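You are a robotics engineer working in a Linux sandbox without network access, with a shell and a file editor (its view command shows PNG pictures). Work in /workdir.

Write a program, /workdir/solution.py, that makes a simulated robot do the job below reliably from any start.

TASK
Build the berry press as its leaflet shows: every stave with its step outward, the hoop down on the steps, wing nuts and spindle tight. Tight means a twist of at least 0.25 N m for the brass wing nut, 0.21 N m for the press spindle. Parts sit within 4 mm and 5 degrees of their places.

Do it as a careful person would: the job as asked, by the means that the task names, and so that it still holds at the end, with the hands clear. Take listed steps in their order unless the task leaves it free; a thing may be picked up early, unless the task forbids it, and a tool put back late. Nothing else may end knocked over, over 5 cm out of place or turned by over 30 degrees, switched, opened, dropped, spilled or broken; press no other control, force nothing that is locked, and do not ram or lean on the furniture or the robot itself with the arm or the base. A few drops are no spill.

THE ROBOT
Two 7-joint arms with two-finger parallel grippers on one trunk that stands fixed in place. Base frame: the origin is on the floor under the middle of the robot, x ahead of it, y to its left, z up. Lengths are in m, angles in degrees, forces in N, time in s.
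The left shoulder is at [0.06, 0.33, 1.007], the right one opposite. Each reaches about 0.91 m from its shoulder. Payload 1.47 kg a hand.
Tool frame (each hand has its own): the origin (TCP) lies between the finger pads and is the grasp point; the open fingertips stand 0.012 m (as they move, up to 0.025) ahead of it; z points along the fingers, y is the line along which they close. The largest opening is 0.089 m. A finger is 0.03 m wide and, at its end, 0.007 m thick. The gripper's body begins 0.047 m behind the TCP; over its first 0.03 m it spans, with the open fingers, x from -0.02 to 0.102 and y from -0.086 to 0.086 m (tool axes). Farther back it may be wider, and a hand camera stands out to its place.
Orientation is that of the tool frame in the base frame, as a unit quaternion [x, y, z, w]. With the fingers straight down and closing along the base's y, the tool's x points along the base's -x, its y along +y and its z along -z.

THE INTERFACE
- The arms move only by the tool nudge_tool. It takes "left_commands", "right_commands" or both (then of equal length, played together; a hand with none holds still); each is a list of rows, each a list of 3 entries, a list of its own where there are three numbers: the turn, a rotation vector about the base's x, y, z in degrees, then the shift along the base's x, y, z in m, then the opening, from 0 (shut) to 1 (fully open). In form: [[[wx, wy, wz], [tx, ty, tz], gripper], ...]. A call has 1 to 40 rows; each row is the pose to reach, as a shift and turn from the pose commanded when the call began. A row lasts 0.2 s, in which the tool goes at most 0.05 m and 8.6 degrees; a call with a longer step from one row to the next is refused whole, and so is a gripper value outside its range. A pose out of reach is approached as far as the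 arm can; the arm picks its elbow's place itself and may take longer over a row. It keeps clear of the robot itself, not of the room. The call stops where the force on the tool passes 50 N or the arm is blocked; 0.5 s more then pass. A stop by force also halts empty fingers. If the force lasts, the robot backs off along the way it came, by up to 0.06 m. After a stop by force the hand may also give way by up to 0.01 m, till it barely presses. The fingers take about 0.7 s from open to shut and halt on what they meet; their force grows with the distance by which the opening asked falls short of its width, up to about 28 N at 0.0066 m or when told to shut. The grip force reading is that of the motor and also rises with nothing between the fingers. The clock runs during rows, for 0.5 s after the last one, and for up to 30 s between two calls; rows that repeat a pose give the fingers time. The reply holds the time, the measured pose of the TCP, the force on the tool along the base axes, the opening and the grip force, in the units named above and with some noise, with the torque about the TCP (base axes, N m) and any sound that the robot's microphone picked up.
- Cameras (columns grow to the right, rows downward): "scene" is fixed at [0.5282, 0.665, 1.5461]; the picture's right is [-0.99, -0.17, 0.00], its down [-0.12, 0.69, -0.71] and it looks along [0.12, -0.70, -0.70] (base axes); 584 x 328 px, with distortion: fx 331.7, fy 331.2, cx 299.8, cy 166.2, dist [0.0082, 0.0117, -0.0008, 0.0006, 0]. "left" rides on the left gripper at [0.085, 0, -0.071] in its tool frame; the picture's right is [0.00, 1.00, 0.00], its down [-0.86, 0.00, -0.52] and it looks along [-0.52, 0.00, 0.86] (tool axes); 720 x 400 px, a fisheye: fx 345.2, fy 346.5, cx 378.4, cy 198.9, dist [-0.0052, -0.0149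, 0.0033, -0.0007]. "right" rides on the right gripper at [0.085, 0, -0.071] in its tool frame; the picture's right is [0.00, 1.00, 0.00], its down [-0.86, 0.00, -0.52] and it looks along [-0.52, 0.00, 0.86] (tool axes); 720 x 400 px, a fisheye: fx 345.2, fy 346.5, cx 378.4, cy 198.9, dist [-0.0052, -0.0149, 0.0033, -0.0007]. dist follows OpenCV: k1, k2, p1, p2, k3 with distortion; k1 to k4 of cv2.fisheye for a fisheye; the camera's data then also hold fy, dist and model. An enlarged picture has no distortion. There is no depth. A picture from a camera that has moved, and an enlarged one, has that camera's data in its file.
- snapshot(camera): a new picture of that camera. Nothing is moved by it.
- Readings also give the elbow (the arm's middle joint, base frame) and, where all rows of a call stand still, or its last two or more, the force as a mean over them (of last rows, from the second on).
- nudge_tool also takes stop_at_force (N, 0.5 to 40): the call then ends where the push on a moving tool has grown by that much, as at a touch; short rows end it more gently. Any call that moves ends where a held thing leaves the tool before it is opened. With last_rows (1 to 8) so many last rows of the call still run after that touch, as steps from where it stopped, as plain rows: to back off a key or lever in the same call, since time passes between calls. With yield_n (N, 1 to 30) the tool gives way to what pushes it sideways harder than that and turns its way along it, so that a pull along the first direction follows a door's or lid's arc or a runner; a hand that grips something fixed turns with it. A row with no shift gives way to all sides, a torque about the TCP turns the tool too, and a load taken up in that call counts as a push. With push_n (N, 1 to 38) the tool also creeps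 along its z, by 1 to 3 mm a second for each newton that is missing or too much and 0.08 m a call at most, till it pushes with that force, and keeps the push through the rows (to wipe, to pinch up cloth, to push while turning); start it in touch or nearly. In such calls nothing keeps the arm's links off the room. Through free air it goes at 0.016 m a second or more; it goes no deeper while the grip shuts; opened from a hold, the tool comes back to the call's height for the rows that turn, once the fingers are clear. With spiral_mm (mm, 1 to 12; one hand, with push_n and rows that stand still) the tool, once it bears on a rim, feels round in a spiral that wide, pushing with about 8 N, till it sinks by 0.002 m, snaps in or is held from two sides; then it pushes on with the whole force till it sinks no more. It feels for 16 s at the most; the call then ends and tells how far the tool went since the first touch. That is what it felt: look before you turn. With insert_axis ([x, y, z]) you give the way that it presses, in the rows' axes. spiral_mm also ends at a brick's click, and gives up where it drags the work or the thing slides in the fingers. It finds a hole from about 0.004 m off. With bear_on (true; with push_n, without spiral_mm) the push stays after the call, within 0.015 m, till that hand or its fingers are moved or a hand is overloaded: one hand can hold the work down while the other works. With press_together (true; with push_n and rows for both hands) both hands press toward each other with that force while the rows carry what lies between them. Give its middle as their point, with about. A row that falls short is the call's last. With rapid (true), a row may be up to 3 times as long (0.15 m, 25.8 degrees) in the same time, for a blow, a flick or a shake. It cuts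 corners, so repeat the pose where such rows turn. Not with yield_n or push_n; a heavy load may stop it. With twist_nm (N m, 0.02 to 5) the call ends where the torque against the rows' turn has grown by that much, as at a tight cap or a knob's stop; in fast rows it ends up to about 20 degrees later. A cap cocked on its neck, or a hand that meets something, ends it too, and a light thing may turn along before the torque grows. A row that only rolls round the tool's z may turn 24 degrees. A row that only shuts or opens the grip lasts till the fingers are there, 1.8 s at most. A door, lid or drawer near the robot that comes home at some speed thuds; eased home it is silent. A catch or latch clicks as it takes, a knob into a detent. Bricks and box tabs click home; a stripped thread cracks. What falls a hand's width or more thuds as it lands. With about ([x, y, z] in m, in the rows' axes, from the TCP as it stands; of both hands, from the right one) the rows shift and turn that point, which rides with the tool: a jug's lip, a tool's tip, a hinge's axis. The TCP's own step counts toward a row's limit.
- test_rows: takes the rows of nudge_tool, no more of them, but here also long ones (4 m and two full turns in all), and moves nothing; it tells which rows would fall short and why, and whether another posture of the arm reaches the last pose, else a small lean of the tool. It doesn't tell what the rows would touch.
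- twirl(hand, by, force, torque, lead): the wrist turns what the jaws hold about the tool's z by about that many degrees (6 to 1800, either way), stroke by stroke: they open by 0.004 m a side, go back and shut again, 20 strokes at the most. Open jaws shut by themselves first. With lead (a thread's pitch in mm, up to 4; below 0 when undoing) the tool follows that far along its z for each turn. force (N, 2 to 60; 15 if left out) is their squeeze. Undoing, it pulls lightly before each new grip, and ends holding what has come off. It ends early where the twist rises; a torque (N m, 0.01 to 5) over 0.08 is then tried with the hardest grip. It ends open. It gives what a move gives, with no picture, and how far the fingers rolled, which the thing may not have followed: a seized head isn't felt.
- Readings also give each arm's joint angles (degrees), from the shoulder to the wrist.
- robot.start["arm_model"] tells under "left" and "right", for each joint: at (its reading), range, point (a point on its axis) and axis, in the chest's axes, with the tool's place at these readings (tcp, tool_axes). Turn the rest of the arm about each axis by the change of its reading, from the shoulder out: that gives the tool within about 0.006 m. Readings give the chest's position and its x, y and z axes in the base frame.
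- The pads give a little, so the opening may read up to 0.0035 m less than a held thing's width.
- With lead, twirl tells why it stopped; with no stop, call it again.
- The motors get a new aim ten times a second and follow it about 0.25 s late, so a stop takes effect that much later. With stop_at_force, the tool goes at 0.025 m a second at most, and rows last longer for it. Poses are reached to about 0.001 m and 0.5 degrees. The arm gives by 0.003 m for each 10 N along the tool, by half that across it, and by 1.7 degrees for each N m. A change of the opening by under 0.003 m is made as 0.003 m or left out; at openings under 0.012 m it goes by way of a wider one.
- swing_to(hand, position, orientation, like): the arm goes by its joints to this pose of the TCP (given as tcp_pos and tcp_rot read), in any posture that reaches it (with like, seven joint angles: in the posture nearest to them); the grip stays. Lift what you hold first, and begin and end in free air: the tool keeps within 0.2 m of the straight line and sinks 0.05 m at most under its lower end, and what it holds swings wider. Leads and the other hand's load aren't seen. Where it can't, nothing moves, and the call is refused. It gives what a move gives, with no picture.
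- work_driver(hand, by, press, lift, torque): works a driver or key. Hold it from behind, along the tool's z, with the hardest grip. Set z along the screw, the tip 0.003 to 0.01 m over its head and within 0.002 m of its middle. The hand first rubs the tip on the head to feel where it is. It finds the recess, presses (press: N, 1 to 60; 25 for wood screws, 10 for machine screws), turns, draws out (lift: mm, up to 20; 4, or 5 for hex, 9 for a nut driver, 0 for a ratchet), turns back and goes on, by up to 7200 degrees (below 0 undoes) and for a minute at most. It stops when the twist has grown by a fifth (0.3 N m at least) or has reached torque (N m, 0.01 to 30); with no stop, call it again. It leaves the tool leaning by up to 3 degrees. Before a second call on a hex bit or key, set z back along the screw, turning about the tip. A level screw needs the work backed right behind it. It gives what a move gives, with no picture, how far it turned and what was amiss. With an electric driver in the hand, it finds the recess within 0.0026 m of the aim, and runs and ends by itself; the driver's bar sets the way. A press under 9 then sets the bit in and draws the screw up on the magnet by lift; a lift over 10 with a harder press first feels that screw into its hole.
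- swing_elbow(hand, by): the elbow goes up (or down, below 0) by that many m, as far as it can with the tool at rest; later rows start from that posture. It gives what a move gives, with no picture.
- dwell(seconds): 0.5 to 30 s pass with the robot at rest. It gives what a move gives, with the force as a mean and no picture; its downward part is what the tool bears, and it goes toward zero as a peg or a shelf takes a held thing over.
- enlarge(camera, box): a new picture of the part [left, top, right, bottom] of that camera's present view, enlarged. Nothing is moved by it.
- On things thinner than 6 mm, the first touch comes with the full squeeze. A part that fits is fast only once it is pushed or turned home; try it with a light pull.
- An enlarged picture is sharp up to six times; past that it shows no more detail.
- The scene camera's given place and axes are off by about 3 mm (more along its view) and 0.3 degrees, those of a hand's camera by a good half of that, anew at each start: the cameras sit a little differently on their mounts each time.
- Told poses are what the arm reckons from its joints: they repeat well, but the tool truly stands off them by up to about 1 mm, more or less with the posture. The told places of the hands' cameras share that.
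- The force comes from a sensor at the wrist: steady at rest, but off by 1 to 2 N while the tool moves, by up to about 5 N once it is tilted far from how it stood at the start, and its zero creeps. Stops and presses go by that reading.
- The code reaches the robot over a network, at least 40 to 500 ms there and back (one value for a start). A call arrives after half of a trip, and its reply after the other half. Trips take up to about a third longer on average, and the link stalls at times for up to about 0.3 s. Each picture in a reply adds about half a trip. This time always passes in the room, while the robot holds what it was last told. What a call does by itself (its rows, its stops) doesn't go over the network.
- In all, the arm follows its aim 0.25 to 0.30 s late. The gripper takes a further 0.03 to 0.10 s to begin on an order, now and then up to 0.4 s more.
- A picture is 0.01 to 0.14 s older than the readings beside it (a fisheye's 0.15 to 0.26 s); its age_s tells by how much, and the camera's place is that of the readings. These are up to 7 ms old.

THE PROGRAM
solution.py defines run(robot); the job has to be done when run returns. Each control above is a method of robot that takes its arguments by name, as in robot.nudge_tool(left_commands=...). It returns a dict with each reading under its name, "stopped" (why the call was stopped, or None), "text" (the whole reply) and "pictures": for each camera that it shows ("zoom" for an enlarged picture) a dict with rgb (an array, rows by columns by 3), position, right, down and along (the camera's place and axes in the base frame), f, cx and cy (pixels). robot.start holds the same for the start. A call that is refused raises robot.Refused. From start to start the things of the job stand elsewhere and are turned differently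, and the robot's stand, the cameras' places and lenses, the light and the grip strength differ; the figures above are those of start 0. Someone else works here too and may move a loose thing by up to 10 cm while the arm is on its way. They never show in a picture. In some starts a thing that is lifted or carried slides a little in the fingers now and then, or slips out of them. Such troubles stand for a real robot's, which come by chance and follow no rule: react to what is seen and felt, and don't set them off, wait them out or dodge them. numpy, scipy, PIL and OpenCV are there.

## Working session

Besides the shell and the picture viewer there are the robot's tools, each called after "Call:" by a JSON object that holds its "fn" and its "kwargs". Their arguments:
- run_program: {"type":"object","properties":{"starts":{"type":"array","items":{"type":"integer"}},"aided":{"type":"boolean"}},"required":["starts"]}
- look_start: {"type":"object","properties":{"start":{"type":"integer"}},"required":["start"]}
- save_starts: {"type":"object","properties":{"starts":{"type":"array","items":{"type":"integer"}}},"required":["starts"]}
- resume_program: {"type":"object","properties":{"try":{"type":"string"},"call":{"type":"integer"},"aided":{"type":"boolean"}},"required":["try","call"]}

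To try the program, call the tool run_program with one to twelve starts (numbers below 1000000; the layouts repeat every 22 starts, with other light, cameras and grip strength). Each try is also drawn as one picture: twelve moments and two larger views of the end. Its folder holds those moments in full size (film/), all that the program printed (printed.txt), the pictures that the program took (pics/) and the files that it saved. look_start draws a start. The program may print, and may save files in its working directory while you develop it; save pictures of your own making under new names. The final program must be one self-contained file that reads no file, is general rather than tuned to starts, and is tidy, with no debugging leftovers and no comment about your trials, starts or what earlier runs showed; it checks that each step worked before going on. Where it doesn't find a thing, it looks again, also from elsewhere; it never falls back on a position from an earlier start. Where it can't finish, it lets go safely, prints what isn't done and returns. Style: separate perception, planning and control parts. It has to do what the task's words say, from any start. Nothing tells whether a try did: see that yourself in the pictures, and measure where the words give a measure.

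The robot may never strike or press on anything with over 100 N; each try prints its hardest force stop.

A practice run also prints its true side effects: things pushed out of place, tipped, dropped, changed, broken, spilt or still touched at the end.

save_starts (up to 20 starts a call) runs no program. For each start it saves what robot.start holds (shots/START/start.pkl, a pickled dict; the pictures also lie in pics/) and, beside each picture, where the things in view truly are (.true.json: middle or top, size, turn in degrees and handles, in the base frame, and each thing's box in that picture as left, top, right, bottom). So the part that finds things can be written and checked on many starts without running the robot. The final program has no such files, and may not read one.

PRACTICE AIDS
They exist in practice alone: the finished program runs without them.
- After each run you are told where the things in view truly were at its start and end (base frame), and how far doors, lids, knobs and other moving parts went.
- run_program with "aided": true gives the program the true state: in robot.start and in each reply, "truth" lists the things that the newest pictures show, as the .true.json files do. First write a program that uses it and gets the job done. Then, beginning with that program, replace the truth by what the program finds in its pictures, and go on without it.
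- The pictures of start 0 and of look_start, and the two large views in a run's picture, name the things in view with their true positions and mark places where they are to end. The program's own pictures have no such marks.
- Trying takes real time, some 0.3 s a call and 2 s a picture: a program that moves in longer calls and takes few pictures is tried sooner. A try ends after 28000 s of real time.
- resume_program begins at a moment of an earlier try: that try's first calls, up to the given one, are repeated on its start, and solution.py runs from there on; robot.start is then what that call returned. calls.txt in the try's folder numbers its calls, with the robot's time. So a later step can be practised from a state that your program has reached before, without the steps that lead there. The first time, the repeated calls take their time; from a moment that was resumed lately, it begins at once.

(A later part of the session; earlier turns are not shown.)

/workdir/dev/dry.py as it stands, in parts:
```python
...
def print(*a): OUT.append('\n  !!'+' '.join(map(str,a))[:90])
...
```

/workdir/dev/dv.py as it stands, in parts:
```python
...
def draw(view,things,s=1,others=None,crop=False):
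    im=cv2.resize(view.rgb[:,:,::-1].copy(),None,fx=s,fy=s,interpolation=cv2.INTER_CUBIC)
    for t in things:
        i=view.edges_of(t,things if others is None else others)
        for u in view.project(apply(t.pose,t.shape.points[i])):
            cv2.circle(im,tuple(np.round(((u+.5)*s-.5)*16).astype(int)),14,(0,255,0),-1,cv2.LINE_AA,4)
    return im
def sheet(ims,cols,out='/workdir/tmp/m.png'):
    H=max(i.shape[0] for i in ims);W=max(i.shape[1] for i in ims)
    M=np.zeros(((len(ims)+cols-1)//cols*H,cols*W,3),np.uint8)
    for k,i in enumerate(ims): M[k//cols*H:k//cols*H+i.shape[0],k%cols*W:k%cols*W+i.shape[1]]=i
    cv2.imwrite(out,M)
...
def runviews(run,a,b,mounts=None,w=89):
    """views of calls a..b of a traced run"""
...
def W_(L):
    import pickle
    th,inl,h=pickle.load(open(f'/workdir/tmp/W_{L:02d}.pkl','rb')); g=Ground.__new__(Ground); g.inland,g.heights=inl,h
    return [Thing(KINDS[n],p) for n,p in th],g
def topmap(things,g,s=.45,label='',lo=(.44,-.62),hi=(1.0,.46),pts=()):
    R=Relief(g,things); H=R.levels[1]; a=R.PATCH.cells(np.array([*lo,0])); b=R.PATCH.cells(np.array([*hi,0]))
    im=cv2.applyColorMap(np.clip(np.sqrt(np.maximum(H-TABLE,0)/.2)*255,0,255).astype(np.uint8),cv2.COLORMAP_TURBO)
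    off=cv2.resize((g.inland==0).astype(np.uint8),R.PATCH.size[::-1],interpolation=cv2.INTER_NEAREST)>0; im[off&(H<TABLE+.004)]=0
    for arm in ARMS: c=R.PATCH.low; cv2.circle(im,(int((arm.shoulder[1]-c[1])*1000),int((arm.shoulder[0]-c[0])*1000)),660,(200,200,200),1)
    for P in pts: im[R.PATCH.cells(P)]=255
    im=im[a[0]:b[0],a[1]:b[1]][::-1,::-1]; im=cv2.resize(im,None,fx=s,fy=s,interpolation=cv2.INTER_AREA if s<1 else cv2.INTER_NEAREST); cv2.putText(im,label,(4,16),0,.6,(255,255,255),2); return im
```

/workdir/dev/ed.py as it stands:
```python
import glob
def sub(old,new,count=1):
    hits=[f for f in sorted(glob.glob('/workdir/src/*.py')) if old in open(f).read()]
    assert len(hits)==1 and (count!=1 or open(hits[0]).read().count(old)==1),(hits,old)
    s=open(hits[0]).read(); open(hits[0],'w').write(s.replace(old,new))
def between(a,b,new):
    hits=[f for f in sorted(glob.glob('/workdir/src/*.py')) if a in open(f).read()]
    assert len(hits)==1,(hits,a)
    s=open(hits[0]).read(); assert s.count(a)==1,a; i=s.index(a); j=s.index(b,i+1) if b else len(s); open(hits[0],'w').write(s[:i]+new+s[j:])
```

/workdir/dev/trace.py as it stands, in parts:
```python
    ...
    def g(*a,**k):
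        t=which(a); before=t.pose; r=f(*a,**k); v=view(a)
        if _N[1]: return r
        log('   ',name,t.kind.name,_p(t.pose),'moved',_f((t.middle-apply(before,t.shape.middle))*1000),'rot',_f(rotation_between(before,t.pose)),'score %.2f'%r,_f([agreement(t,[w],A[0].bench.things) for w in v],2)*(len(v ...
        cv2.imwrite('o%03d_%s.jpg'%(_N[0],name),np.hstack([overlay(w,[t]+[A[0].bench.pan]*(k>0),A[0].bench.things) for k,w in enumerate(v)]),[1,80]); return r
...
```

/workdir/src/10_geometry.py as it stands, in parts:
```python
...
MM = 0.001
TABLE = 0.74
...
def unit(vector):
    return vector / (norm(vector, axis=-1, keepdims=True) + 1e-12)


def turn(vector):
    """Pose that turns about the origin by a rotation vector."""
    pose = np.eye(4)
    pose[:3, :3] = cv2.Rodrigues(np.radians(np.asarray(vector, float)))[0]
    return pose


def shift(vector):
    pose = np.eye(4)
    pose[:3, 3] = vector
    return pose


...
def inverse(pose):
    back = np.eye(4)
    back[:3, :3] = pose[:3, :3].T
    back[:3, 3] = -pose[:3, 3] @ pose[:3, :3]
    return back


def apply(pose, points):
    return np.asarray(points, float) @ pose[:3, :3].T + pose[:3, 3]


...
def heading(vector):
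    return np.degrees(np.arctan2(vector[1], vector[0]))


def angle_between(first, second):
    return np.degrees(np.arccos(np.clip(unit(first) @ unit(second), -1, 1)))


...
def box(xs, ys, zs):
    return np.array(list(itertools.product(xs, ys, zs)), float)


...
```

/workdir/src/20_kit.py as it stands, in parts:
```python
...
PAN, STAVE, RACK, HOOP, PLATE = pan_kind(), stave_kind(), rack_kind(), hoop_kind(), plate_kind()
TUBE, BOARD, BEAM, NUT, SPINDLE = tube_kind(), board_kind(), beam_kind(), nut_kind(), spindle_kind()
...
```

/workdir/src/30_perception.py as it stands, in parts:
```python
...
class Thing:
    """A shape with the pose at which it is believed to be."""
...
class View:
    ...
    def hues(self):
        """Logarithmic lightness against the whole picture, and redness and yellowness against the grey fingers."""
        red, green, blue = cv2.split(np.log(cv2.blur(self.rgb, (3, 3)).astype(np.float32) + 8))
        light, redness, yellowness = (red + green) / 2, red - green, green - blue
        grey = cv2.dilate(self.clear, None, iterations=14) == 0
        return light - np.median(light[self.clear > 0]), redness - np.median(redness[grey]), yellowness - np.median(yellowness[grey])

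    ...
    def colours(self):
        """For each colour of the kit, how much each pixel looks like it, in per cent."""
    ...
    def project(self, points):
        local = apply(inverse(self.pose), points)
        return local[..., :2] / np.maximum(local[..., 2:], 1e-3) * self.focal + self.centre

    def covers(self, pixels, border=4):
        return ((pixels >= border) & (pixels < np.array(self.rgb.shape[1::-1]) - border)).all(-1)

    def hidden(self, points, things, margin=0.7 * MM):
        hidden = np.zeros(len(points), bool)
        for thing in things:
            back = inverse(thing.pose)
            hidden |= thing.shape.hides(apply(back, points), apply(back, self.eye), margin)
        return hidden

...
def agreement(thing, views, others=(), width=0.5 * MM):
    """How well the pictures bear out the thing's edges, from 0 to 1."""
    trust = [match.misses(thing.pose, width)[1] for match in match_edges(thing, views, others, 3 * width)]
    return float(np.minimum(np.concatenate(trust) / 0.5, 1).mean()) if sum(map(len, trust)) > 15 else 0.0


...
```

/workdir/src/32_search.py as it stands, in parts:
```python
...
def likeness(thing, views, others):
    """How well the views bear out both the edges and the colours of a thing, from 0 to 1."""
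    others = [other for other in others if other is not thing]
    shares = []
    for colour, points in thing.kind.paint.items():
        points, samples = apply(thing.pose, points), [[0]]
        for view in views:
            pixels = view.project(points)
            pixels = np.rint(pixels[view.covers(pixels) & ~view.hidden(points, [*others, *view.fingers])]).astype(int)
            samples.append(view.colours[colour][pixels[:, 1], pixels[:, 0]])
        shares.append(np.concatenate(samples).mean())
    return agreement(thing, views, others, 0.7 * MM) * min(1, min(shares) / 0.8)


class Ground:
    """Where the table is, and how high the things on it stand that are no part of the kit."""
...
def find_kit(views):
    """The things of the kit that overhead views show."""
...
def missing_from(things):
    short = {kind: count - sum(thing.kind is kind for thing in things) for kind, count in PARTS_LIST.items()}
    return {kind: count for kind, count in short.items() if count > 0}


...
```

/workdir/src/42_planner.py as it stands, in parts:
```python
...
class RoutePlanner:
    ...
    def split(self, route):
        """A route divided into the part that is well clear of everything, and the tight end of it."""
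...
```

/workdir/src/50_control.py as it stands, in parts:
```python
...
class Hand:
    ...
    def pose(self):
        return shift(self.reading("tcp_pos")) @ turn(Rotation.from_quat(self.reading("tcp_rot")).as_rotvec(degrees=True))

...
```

```bash
cd /workdir && python - <<'E'
exec(open('dev/ed.py').read())
sub("min(1, min(shares) / 0.8)","min(1, min(shares) / 80)")
E
cat > dev/allfind.py <<'E'
exec(open('dev/dv.py').read())
import pickle,resource
runs=sorted(d.split('/')[-1] for p in (sys.argv[2] if len(sys.argv)>2 else '019,020,021').split(',') for d in glob.glob(f'runs/{p}*'))
for r in runs[int(sys.argv[1])::2]:
    try: vs=runviews(r,0,20)
    except Exception as e: print(r,'skip',e); continue
    if len(vs)<8: print(r,'only',len(vs)); continue
    t0=time.process_time()
    th=find_kit(vs); g=Ground(vs,th); L=int(r.split("start")[1])%22
    pickle.dump(([(t.kind.name,t.pose) for t in th],g.inland,g.heights),open(f'tmp/W_{L:02d}.pkl','wb'))
    print(r,'L%d'%L,{k.name:v for k,v in missing_from(th).items()} or '','yaw%d'%heading(th[0].pose[:3,0]),' '.join('%s%.2f%s'%(t.kind.name[:2],t.likeness,'/%d'%angle_between(t.pose[:3,2],Z) if t.pose[2,2]<.99 else '') for t in th if t.kind is not STAVE),'st %.2f'%min(t.likeness for t in th if t.kind is STAVE),'%ds'%(time.process_time()-t0),flush=True)
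E
export OMP_NUM_THREADS=1; python dev/allfind.py 0 > tmp/o0.txt 2>&1 & python dev/allfind.py 1 > tmp/o1.txt 2>&1; wait; cat tmp/o0.txt tmp/o1.txt | sort
python - <<'E'
exec(open('dev/dv.py').read())
sheet([topmap(*W_(L),.42,str(L)) for L in (0,1,5,8,15,20)],3)
E
```

```text
019_start35 L13  yaw-88 pa0.75 ho0.76 pl0.63 be0.81 ra0.81 ra0.70 bo0.48 tu0.79 tu0.74 sp0.44/85 wi0.78 wi0.77 st 0.71 46s
019_start36 L14  yaw-90 pa0.70 ho0.90 pl0.57 be0.82 ra0.81 ra0.61 bo0.77 tu0.83 tu0.79 sp0.61/87 wi0.83 wi0.64 st 0.65 48s
019_start39 L17  yaw-98 pa0.73 ho0.72 pl0.64 be0.80 ra0.76 ra0.73 bo0.35 tu0.83 tu0.82 sp0.56/84 wi0.75 wi0.71 st 0.72 43s
019_start40 L18  yaw-91 pa0.70 ho0.80 pl0.60 be0.76 ra0.79 ra0.53 bo0.64 tu0.79 tu0.79 sp0.35/86 wi0.81 wi0.70 st 0.51 44s
020_start44 L0  yaw-93 pa0.78 ho0.81 pl0.60 be0.89 ra0.77 ra0.81 bo0.67 tu0.88 tu0.81 sp0.58/78 wi0.80 wi0.75/89 st 0.78 43s
020_start45 L1  yaw-91 pa0.66 ho0.80 pl0.57 be0.75 ra0.71 ra0.67 bo0.46 tu0.81 tu0.72 sp0.50/96 wi0.72 wi0.62 st 0.68 43s
020_start46 L2  yaw-88 pa0.86 ho0.87 pl0.69 be0.91 ra0.85 ra0.72 bo0.70 tu0.89 tu0.87 sp0.66/84 wi0.85 wi0.79 st 0.80 44s
020_start47 L3  yaw-94 pa0.76 ho0.79 pl0.57 be0.81 ra0.74 ra0.65 bo0.71 tu0.87 tu0.83 sp0.51/85 wi0.83 wi0.80 st 0.69 43s
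020_start48 L4  yaw-90 pa0.72 ho0.75 pl0.57 be0.87 ra0.78 ra0.65 bo0.72 tu0.77 tu0.69 sp0.52/87 wi0.78 wi0.72 st 0.65 42s
020_start49 L5  yaw-93 pa0.82 ho0.71 pl0.73 be0.89 ra0.75 ra0.75 bo0.80 tu0.86 tu0.85 sp0.61/88 wi0.87 wi0.84 st 0.68 40s
020_start50 L6  yaw-90 pa0.64 ho0.72 pl0.58 be0.67 ra0.59 ra0.59 bo0.65 tu0.82 tu0.82 sp0.52/94 wi0.84 wi0.72 st 0.62 43s
020_start51 L7  yaw-80 pa0.74 ho0.71 pl0.59 be0.80 ra0.72 ra0.60 bo0.62 tu0.73 tu0.66 sp0.48/84 wi0.68 wi0.67 st 0.64 43s
020_start52 L8  yaw-96 pa0.71 ho0.74 pl0.61 be0.81 ra0.70 ra0.77 bo0.68 tu0.84 tu0.83 sp0.53/94 wi0.85 wi0.81 st 0.71 42s
020_start53 L9  yaw-89 pa0.82 ho0.73 pl0.66 be0.85 ra0.79 ra0.67 bo0.47 tu0.85 tu0.70 sp0.49/85 wi0.76 wi0.76 st 0.77 43s
020_start54 L10  yaw-85 pa0.68 ho0.72 pl0.60 be0.70 ra0.81 ra0.67 bo0.77 tu0.85 tu0.83 sp0.62/86 wi0.84 wi0.73 st 0.66 45s
020_start55 L11  yaw-91 pa0.75 ho0.75 pl0.58 be0.78 ra0.70 ra0.75 bo0.71 tu0.74 tu0.72 sp0.40/83 wi0.77 wi0.72 st 0.76 42s
021_start45 L1  yaw-91 pa0.70 ho0.80 pl0.60 be0.81 ra0.72 ra0.72 bo0.47 tu0.77 tu0.71 sp0.48/94 wi0.75 wi0.68 st 0.72 44s
021_start49 L5  yaw-93 pa0.81 ho0.74 pl0.75 be0.86 ra0.77 ra0.73 bo0.79 tu0.87 tu0.83 sp0.57/87 wi0.87 wi0.87 st 0.69 43s
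021_start55 L11  yaw-91 pa0.71 ho0.73 pl0.57 be0.79 ra0.75 ra0.63 bo0.70 tu0.73 tu0.68 sp0.48/86 wi0.74 wi0.67 st 0.68 36s
021_start56 L12  yaw-90 pa0.74 ho0.76 pl0.67 be0.77 ra0.76 ra0.82 bo0.73 tu0.83 tu0.83 sp0.69/83 wi0.77 wi0.75 st 0.79 38s
021_start59 L15  yaw-89 pa0.85 ho0.82 pl0.67 be0.90 ra0.80 ra0.72 bo0.78 tu0.84 tu0.83 sp0.61/87 wi0.78 wi0.46/111 st 0.75 34s
021_start60 L16  yaw8 pa0.70 ho0.77 pl0.73 be0.75 ra0.73 ra0.74 bo0.86 tu0.82 tu0.78 sp0.61/85 wi0.86 wi0.83 st 0.75 37s
021_start63 L19  yaw-88 pa0.72 ho0.84 pl0.57 be0.89 ra0.75 ra0.70 bo0.70 tu0.81 tu0.78 sp0.49/91 wi0.76 wi0.57 st 0.74 41s
021_start64 L20  yaw-87 pa0.77 ho0.72 pl0.65 be0.77 ra0.75 ra0.76 bo0.67 tu0.82 tu0.81 sp0.40/86 wi0.80 wi0.78 st 0.76 39s
021_start65 L21  yaw-90 pa0.65 ho0.75 pl0.62 be0.64 ra0.80 ra0.65 bo0.77 tu0.81 tu0.80 sp0.43/86 wi0.73 wi0.71 st 0.66 42s
```

View /workdir/tmp/m.png

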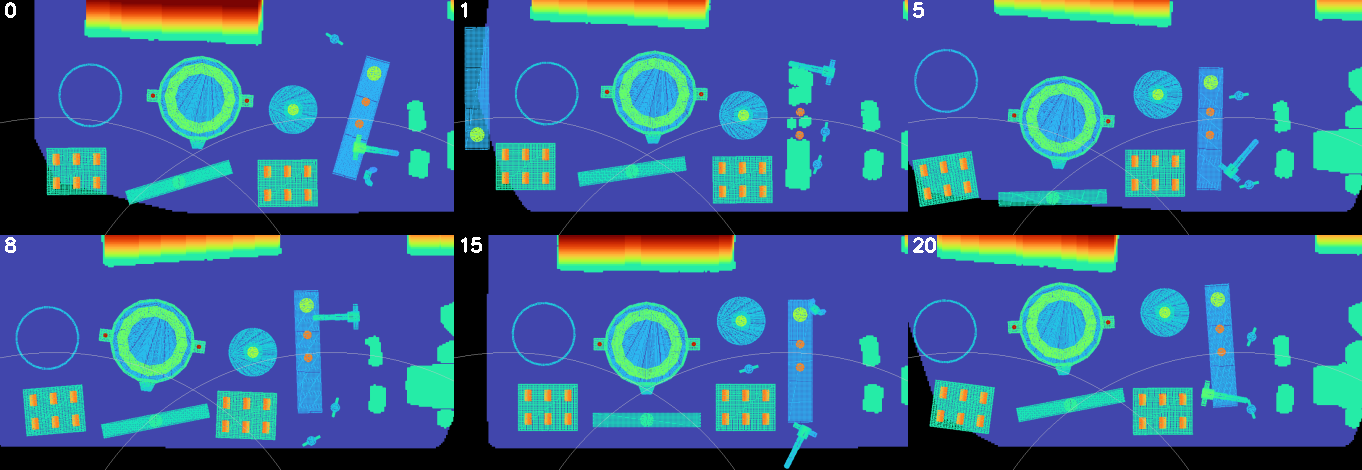

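```bash
cd /workdir && cat > tmp/a.py <<'E'
exec(open('dev/dv.py').read())
def shares(thing,views,others):
    others=[o for o in others if o is not thing]; out={}
    for colour, points in thing.kind.paint.items():
        points, samples = apply(thing.pose, points), [[0]]
        for view in views:
            pixels = view.project(points)
            pixels = np.rint(pixels[view.covers(pixels) & ~view.hidden(points, [*others, *view.fingers])]).astype(int)
            samples.append(view.colours[colour][pixels[:, 1], pixels[:, 0]])
        out[colour[0]]=int(np.concatenate(samples).mean())
    return out
runs={int(d.split('start')[1])%22:d.split('/')[-1] for d in sorted(glob.glob('runs/019*')+glob.glob('runs/02[01]*'))}
for L in sorted(runs):
    vs=runviews(runs[L],0,20); th,g=W_(L)
    f=Thing(PAN,th[0].pose@turn(Z*180))
    print(L,'flip',shares(f,vs,th[1:]),' '.join('%s %.2f %s'%(t.kind.name[:2],agreement(t,vs,th,.7*MM),','.join(k+str(v) for k,v in shares(t,vs,th).items())) for t in th if t.kind in(PAN,BOARD,SPINDLE,PLATE,HOOP,NUT,TUBE)))
E
OMP_NUM_THREADS=1 python tmp/a.py
```

```text
0 flip {'r': 75} pa 0.78 r97 ho 0.81 s91 pl 0.60 r96,w95 bo 0.78 w89 tu 0.88 b82 tu 0.85 b76 sp 0.58 r96,s93 wi 0.80 b97 wi 0.75 b96
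1 flip {'r': 76} pa 0.70 r96 ho 0.80 s94 pl 0.60 r96,w97 bo 0.47 w90 tu 0.77 b84 tu 0.78 b73 sp 0.48 r90,s87 wi 0.75 b79 wi 0.77 b70
2 flip {'r': 65} pa 0.86 r96 ho 0.87 s98 pl 0.69 r95,w95 bo 0.78 w93 tu 0.89 b81 tu 0.87 b83 sp 0.66 r94,s95 wi 0.85 b88 wi 0.79 b83
3 flip {'r': 72} pa 0.76 r95 ho 0.79 s98 pl 0.57 r96,w94 bo 0.78 w93 tu 0.87 b91 tu 0.83 b80 sp 0.51 r97,s81 wi 0.83 b97 wi 0.80 b80
4 flip {'r': 58} pa 0.72 r97 ho 0.75 s89 pl 0.58 r97,w96 bo 0.73 w91 tu 0.77 b87 tu 0.76 b72 sp 0.52 r96,s95 wi 0.78 b97 wi 0.72 b88
5 flip {'r': 60} pa 0.81 r96 ho 0.74 s98 pl 0.75 r97,w96 bo 0.80 w96 tu 0.87 b91 tu 0.87 b76 sp 0.57 r94,s97 wi 0.87 b96 wi 0.87 b94
6 flip {'r': 61} pa 0.64 r98 ho 0.72 s93 pl 0.58 r97,w97 bo 0.72 w76 tu 0.82 b86 tu 0.82 b87 sp 0.54 r96,s75 wi 0.84 b90 wi 0.72 b92
7 flip {'r': 68} pa 0.74 r97 ho 0.71 s94 pl 0.59 r97,w94 bo 0.64 w95 tu 0.73 b89 tu 0.66 b80 sp 0.48 r94,s95 wi 0.68 b89 wi 0.67 b94
8 flip {'r': 70} pa 0.71 r98 ho 0.74 s89 pl 0.61 r96,w98 bo 0.70 w96 tu 0.84 b91 tu 0.83 b88 sp 0.53 r96,s97 wi 0.85 b95 wi 0.81 b95
9 flip {'r': 61} pa 0.82 r93 ho 0.73 s97 pl 0.66 r96,w94 bo 0.47 w93 tu 0.85 b82 tu 0.81 b68 sp 0.51 r96,s76 wi 0.77 b79 wi 0.76 b79
10 flip {'r': 59} pa 0.68 r95 ho 0.72 s94 pl 0.60 r96,w96 bo 0.78 w94 tu 0.85 b83 tu 0.83 b82 sp 0.62 r96,s86 wi 0.84 b94 wi 0.73 b94
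11 flip {'r': 66} pa 0.71 r98 ho 0.73 s93 pl 0.58 r96,w97 bo 0.72 w94 tu 0.73 b89 tu 0.68 b87 sp 0.48 r96,s83 wi 0.74 b95 wi 0.67 b92
12 flip {'r': 71} pa 0.74 r97 ho 0.76 s98 pl 0.67 r96,w96 bo 0.75 w96 tu 0.83 b82 tu 0.83 b93 sp 0.69 r94,s96 wi 0.77 b95 wi 0.75 b91
13 flip {'r': 71} pa 0.75 r97 ho 0.76 s92 pl 0.63 r96,w96 bo 0.76 w53 tu 0.79 b82 tu 0.78 b75 sp 0.44 r94,s85 wi 0.78 b94 wi 0.77 b95
14 flip {'r': 73} pa 0.70 r96 ho 0.90 s98 pl 0.57 r95,w93 bo 0.79 w91 tu 0.83 b89 tu 0.79 b80 sp 0.61 r94,s88 wi 0.83 b88 wi 0.64 b95
15 flip {'r': 72} pa 0.85 r97 ho 0.82 s99 pl 0.67 r96,w94 bo 0.82 w96 tu 0.84 b83 tu 0.83 b88 sp 0.61 r94,s93 wi 0.78 b92 wi 0.46 b92
16 flip {'r': 53} pa 0.70 r96 ho 0.77 s97 pl 0.73 r96,w94 bo 0.90 w81 tu 0.88 b74 tu 0.87 b71 sp 0.61 r94,s89 wi 0.86 b92 wi 0.83 b96
17 flip {'r': 69} pa 0.73 r98 ho 0.72 s88 pl 0.64 r96,w96 bo 0.55 w50 tu 0.83 b85 tu 0.83 b78 sp 0.56 r94,s93 wi 0.75 b81 wi 0.78 b72
18 flip {'r': 64} pa 0.70 r98 ho 0.80 s97 pl 0.60 r96,w98 bo 0.66 w97 tu 0.79 b88 tu 0.80 b94 sp 0.35 r96,s86 wi 0.81 b95 wi 0.70 b95
19 flip {'r': 73} pa 0.72 r96 ho 0.84 s98 pl 0.57 r90,w92 bo 0.75 w81 tu 0.81 b93 tu 0.78 b80 sp 0.49 r94,s96 wi 0.76 b93 wi 0.72 b63
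20 flip {'r': 72} pa 0.77 r97 ho 0.72 s96 pl 0.65 r96,w94 bo 0.71 w91 tu 0.82 b89 tu 0.81 b83 sp 0.39 r90,s95 wi 0.80 b94 wi 0.78 b96
21 flip {'r': 74} pa 0.65 r98 ho 0.75 s98 pl 0.62 r96,w94 bo 0.80 w85 tu 0.81 b80 tu 0.80 b83 sp 0.43 r96,s91 wi 0.81 b72 wi 0.71 b91
```

```bash
cd /workdir && cat >> dev/dv.py <<'E'
RUNS={int(d.split('start')[1])%22:d.split('/')[-1] for d in sorted(glob.glob('/workdir/runs/019*')+glob.glob('/workdir/runs/02[01]*'))}
E
cat > tmp/a.py <<'E'
exec(open('dev/dv.py').read())
ims=[]
for L in (1,9,13,17):
    vs=runviews(RUNS[L],0,20); th,g=W_(L)
    ims+=[draw(vs[5],th)]
sheet(ims,2)
E
OMP_NUM_THREADS=1 python tmp/a.py
```

```text
(no output)
```

View /workdir/tmp/m.png

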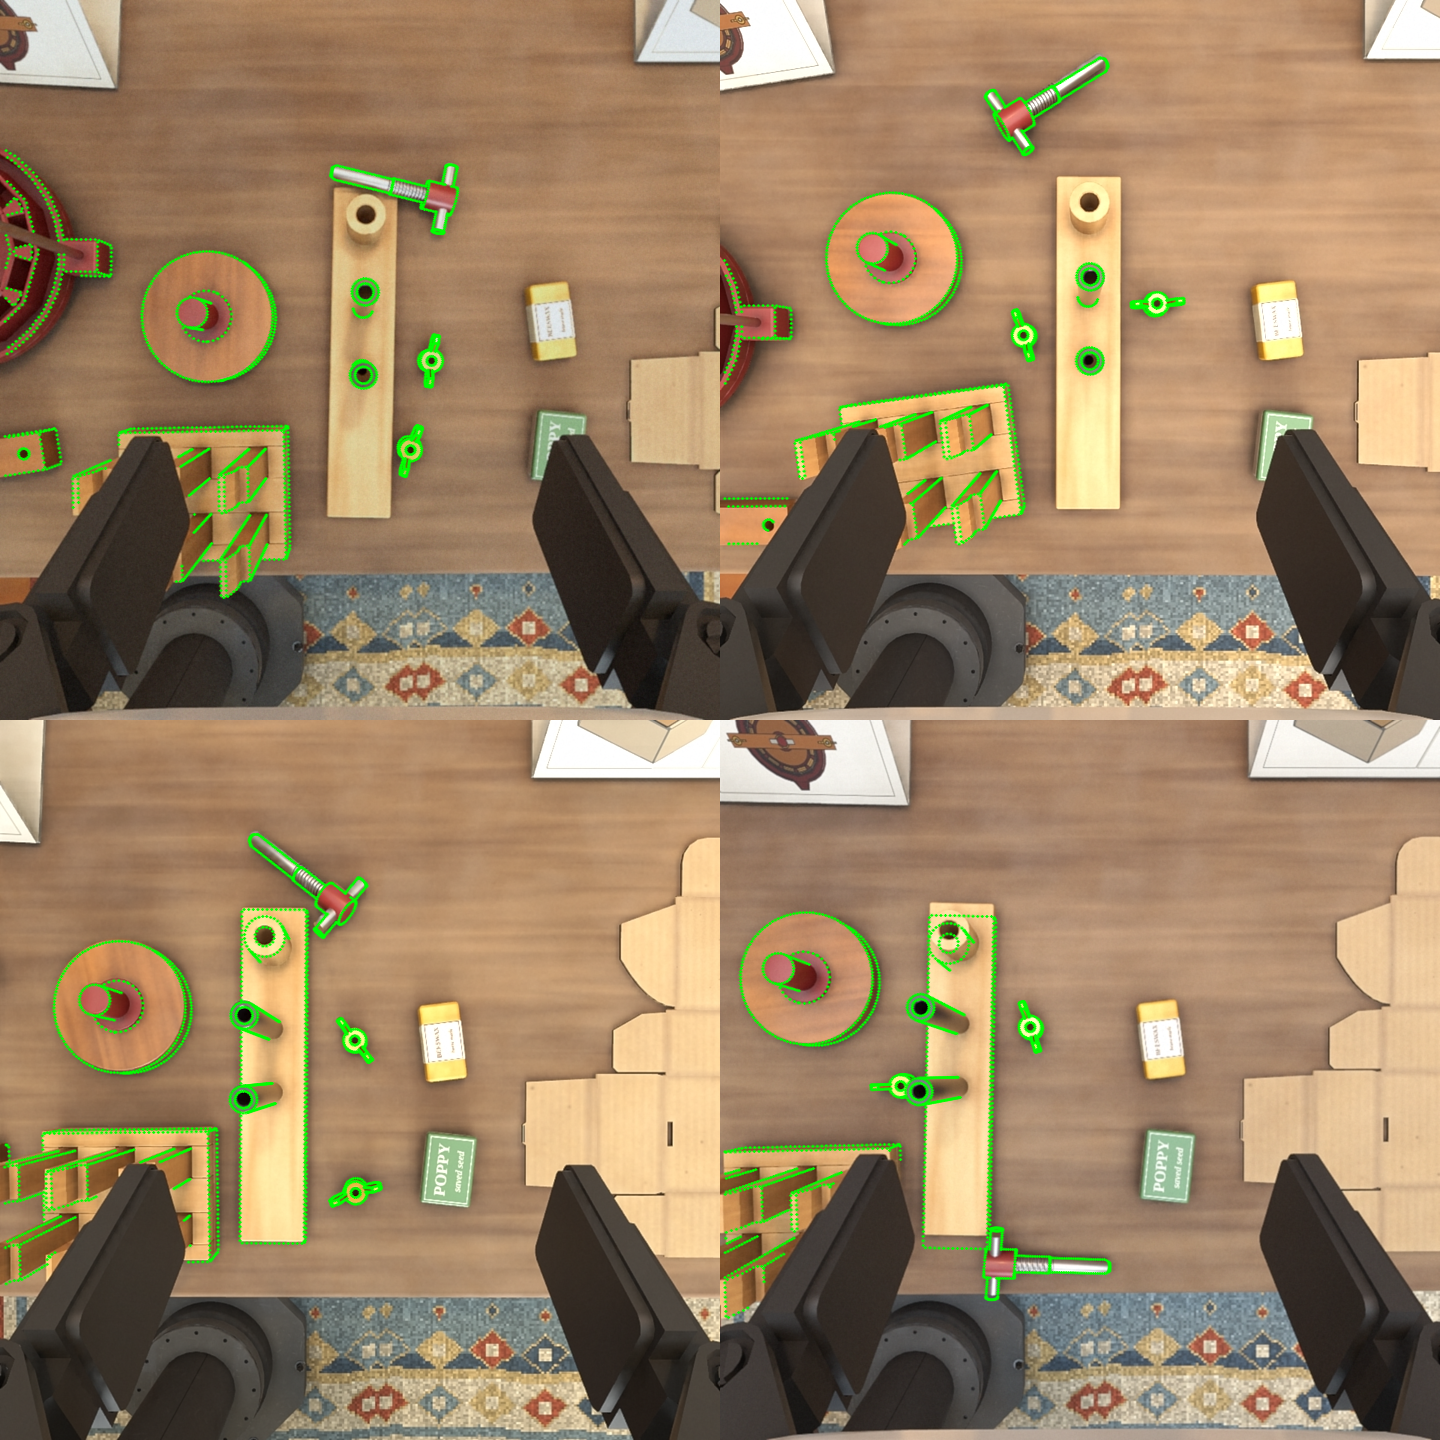

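```bash
cd /workdir && cat > tmp/a.py <<'E'
exec(open('dev/dv.py').read())
for L in sorted(RUNS):
    vs=runviews(RUNS[L],0,20)[4:]; th,g=W_(L)
    tu=sorted([t.pose[:3,3] for t in th if t.kind is TUBE],key=lambda p:p[0]); d=unit(tu[1]-tu[0]); P=shift([*tu[0][:2],TABLE])@turn(Z*heading(d))
    b=[t for t in th if t.kind is BOARD][0]
    out=[]
    for pts in (apply(P,BOARD.paint['wood']),apply(P,box((-100,0,100),(-110,),[0])*MM)):
        S=[]
        for v in vs:
            px=v.project(pts); px=np.rint(px[v.covers(px)&~v.hidden(pts,[t for t in th if t is not b]+v.fingers)]).astype(int)
            S.append(np.dstack(v.hues())[px[:,1],px[:,0]])
        S=np.vstack(S); out.append(' '.join('%5.2f..%5.2f'%tuple(np.percentile(S[:,k],[15,85])) for k in range(3)))
    print(L,' | '.join(out),np.round(apply(inverse(b.pose),tu)*1000).astype(int).tolist())
E
OMP_NUM_THREADS=1 python tmp/a.py
```

```text
0 -0.22.. 0.47  0.10.. 0.14  0.10.. 0.30 | -0.02.. 0.05  0.10.. 0.12  0.12.. 0.15 [[-15, 0, 11], [40, 0, 10]]
1 -0.07.. 0.45 -0.00.. 0.11  0.12.. 0.28 |  0.01.. 0.12  0.07.. 0.09  0.10.. 0.13 [[113, 768, 10], [59, 769, 10]]
2 -0.07.. 0.47  0.09.. 0.15  0.12.. 0.31 |  0.00.. 0.10  0.10.. 0.11  0.10.. 0.13 [[-15, 0, 11], [40, 0, 10]]
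3 -0.14.. 0.47  0.12.. 0.16  0.12.. 0.31 | -0.01.. 0.11  0.12.. 0.14  0.11.. 0.16 [[-15, 0, 10], [40, -1, 10]]
4 -0.15.. 0.47  0.11.. 0.16  0.12.. 0.32 | -0.41.. 0.10  0.13.. 0.14  0.05.. 0.15 [[-14, 0, 10], [40, 0, 10]]
5 -0.13.. 0.50  0.12.. 0.16  0.12.. 0.32 | -0.15.. 0.09  0.13.. 0.14  0.11.. 0.14 [[-15, 0, 11], [40, 0, 10]]
6 -0.10.. 0.42  0.10.. 0.14  0.13.. 0.30 | -0.03.. 0.09  0.12.. 0.13  0.13.. 0.17 [[-15, 0, 11], [40, 0, 10]]
7 -0.18.. 0.46  0.11.. 0.15  0.20.. 0.30 | -0.20.. 0.12  0.11.. 0.13  0.11.. 0.14 [[-14, -1, 11], [41, -1, 9]]
8 -0.21.. 0.51  0.12.. 0.16  0.12.. 0.31 | -0.01.. 0.09  0.12.. 0.15  0.13.. 0.15 [[-14, 0, 10], [40, 0, 10]]
9 -0.04.. 0.45 -0.02.. 0.13  0.14.. 0.26 |  0.04.. 0.11  0.10.. 0.11  0.12.. 0.15 [[106, 770, 14], [51, 770, 13]]
10 -0.17.. 0.46  0.11.. 0.16  0.13.. 0.30 |  0.01.. 0.09  0.12.. 0.14  0.14.. 0.17 [[-14, 0, 10], [41, 0, 9]]
11 -0.17.. 0.47  0.11.. 0.16  0.13.. 0.31 | -0.07.. 0.08  0.12.. 0.15  0.11.. 0.15 [[-15, 1, 10], [40, 0, 10]]
12 -0.08.. 0.53  0.12.. 0.15  0.19.. 0.32 | -0.11.. 0.02  0.13.. 0.15  0.11.. 0.14 [[-15, 0, 9], [40, 0, 10]]
13 -0.08.. 0.43  0.02.. 0.12  0.12.. 0.29 | -0.09.. 0.08  0.11.. 0.13  0.12.. 0.15 [[-14, 0, 10], [40, 0, 10]]
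14 -0.09.. 0.47  0.11.. 0.15  0.12.. 0.29 | -0.08.. 0.12  0.11.. 0.14  0.11.. 0.16 [[-15, 0, 11], [40, 0, 11]]
15 -0.35.. 0.50  0.11.. 0.15  0.11.. 0.31 |  0.03.. 0.12  0.11.. 0.13  0.12.. 0.15 [[-15, 0, 10], [40, 0, 9]]
16  0.02.. 0.53  0.07.. 0.13  0.11.. 0.30 |  0.01.. 0.07  0.08.. 0.11  0.11.. 0.14 [[-15, 0, 10], [40, 0, 10]]
17 -0.27.. 0.39 -0.02.. 0.12  0.10.. 0.28 | -0.05.. 0.08  0.10.. 0.11  0.11.. 0.14 [[-4, 0, 10], [51, 0, 10]]
18 -0.18.. 0.48  0.13.. 0.17  0.12.. 0.30 | -0.21.. 0.10  0.13.. 0.15  0.13.. 0.17 [[-14, 0, 10], [41, 0, 9]]
19 -0.09.. 0.48  0.07.. 0.13  0.13.. 0.30 |  0.02.. 0.12  0.07.. 0.11  0.10.. 0.13 [[-15, 0, 10], [40, 0, 10]]
20 -0.16.. 0.49  0.10.. 0.16  0.11.. 0.31 | -0.06.. 0.06  0.12.. 0.14  0.12.. 0.14 [[-15, 0, 10], [40, 0, 9]]
21 -0.13.. 0.48  0.08.. 0.13  0.12.. 0.30 | -0.10.. 0.11  0.09.. 0.12  0.12.. 0.16 [[-15, 0, 9], [40, 0, 9]]
```

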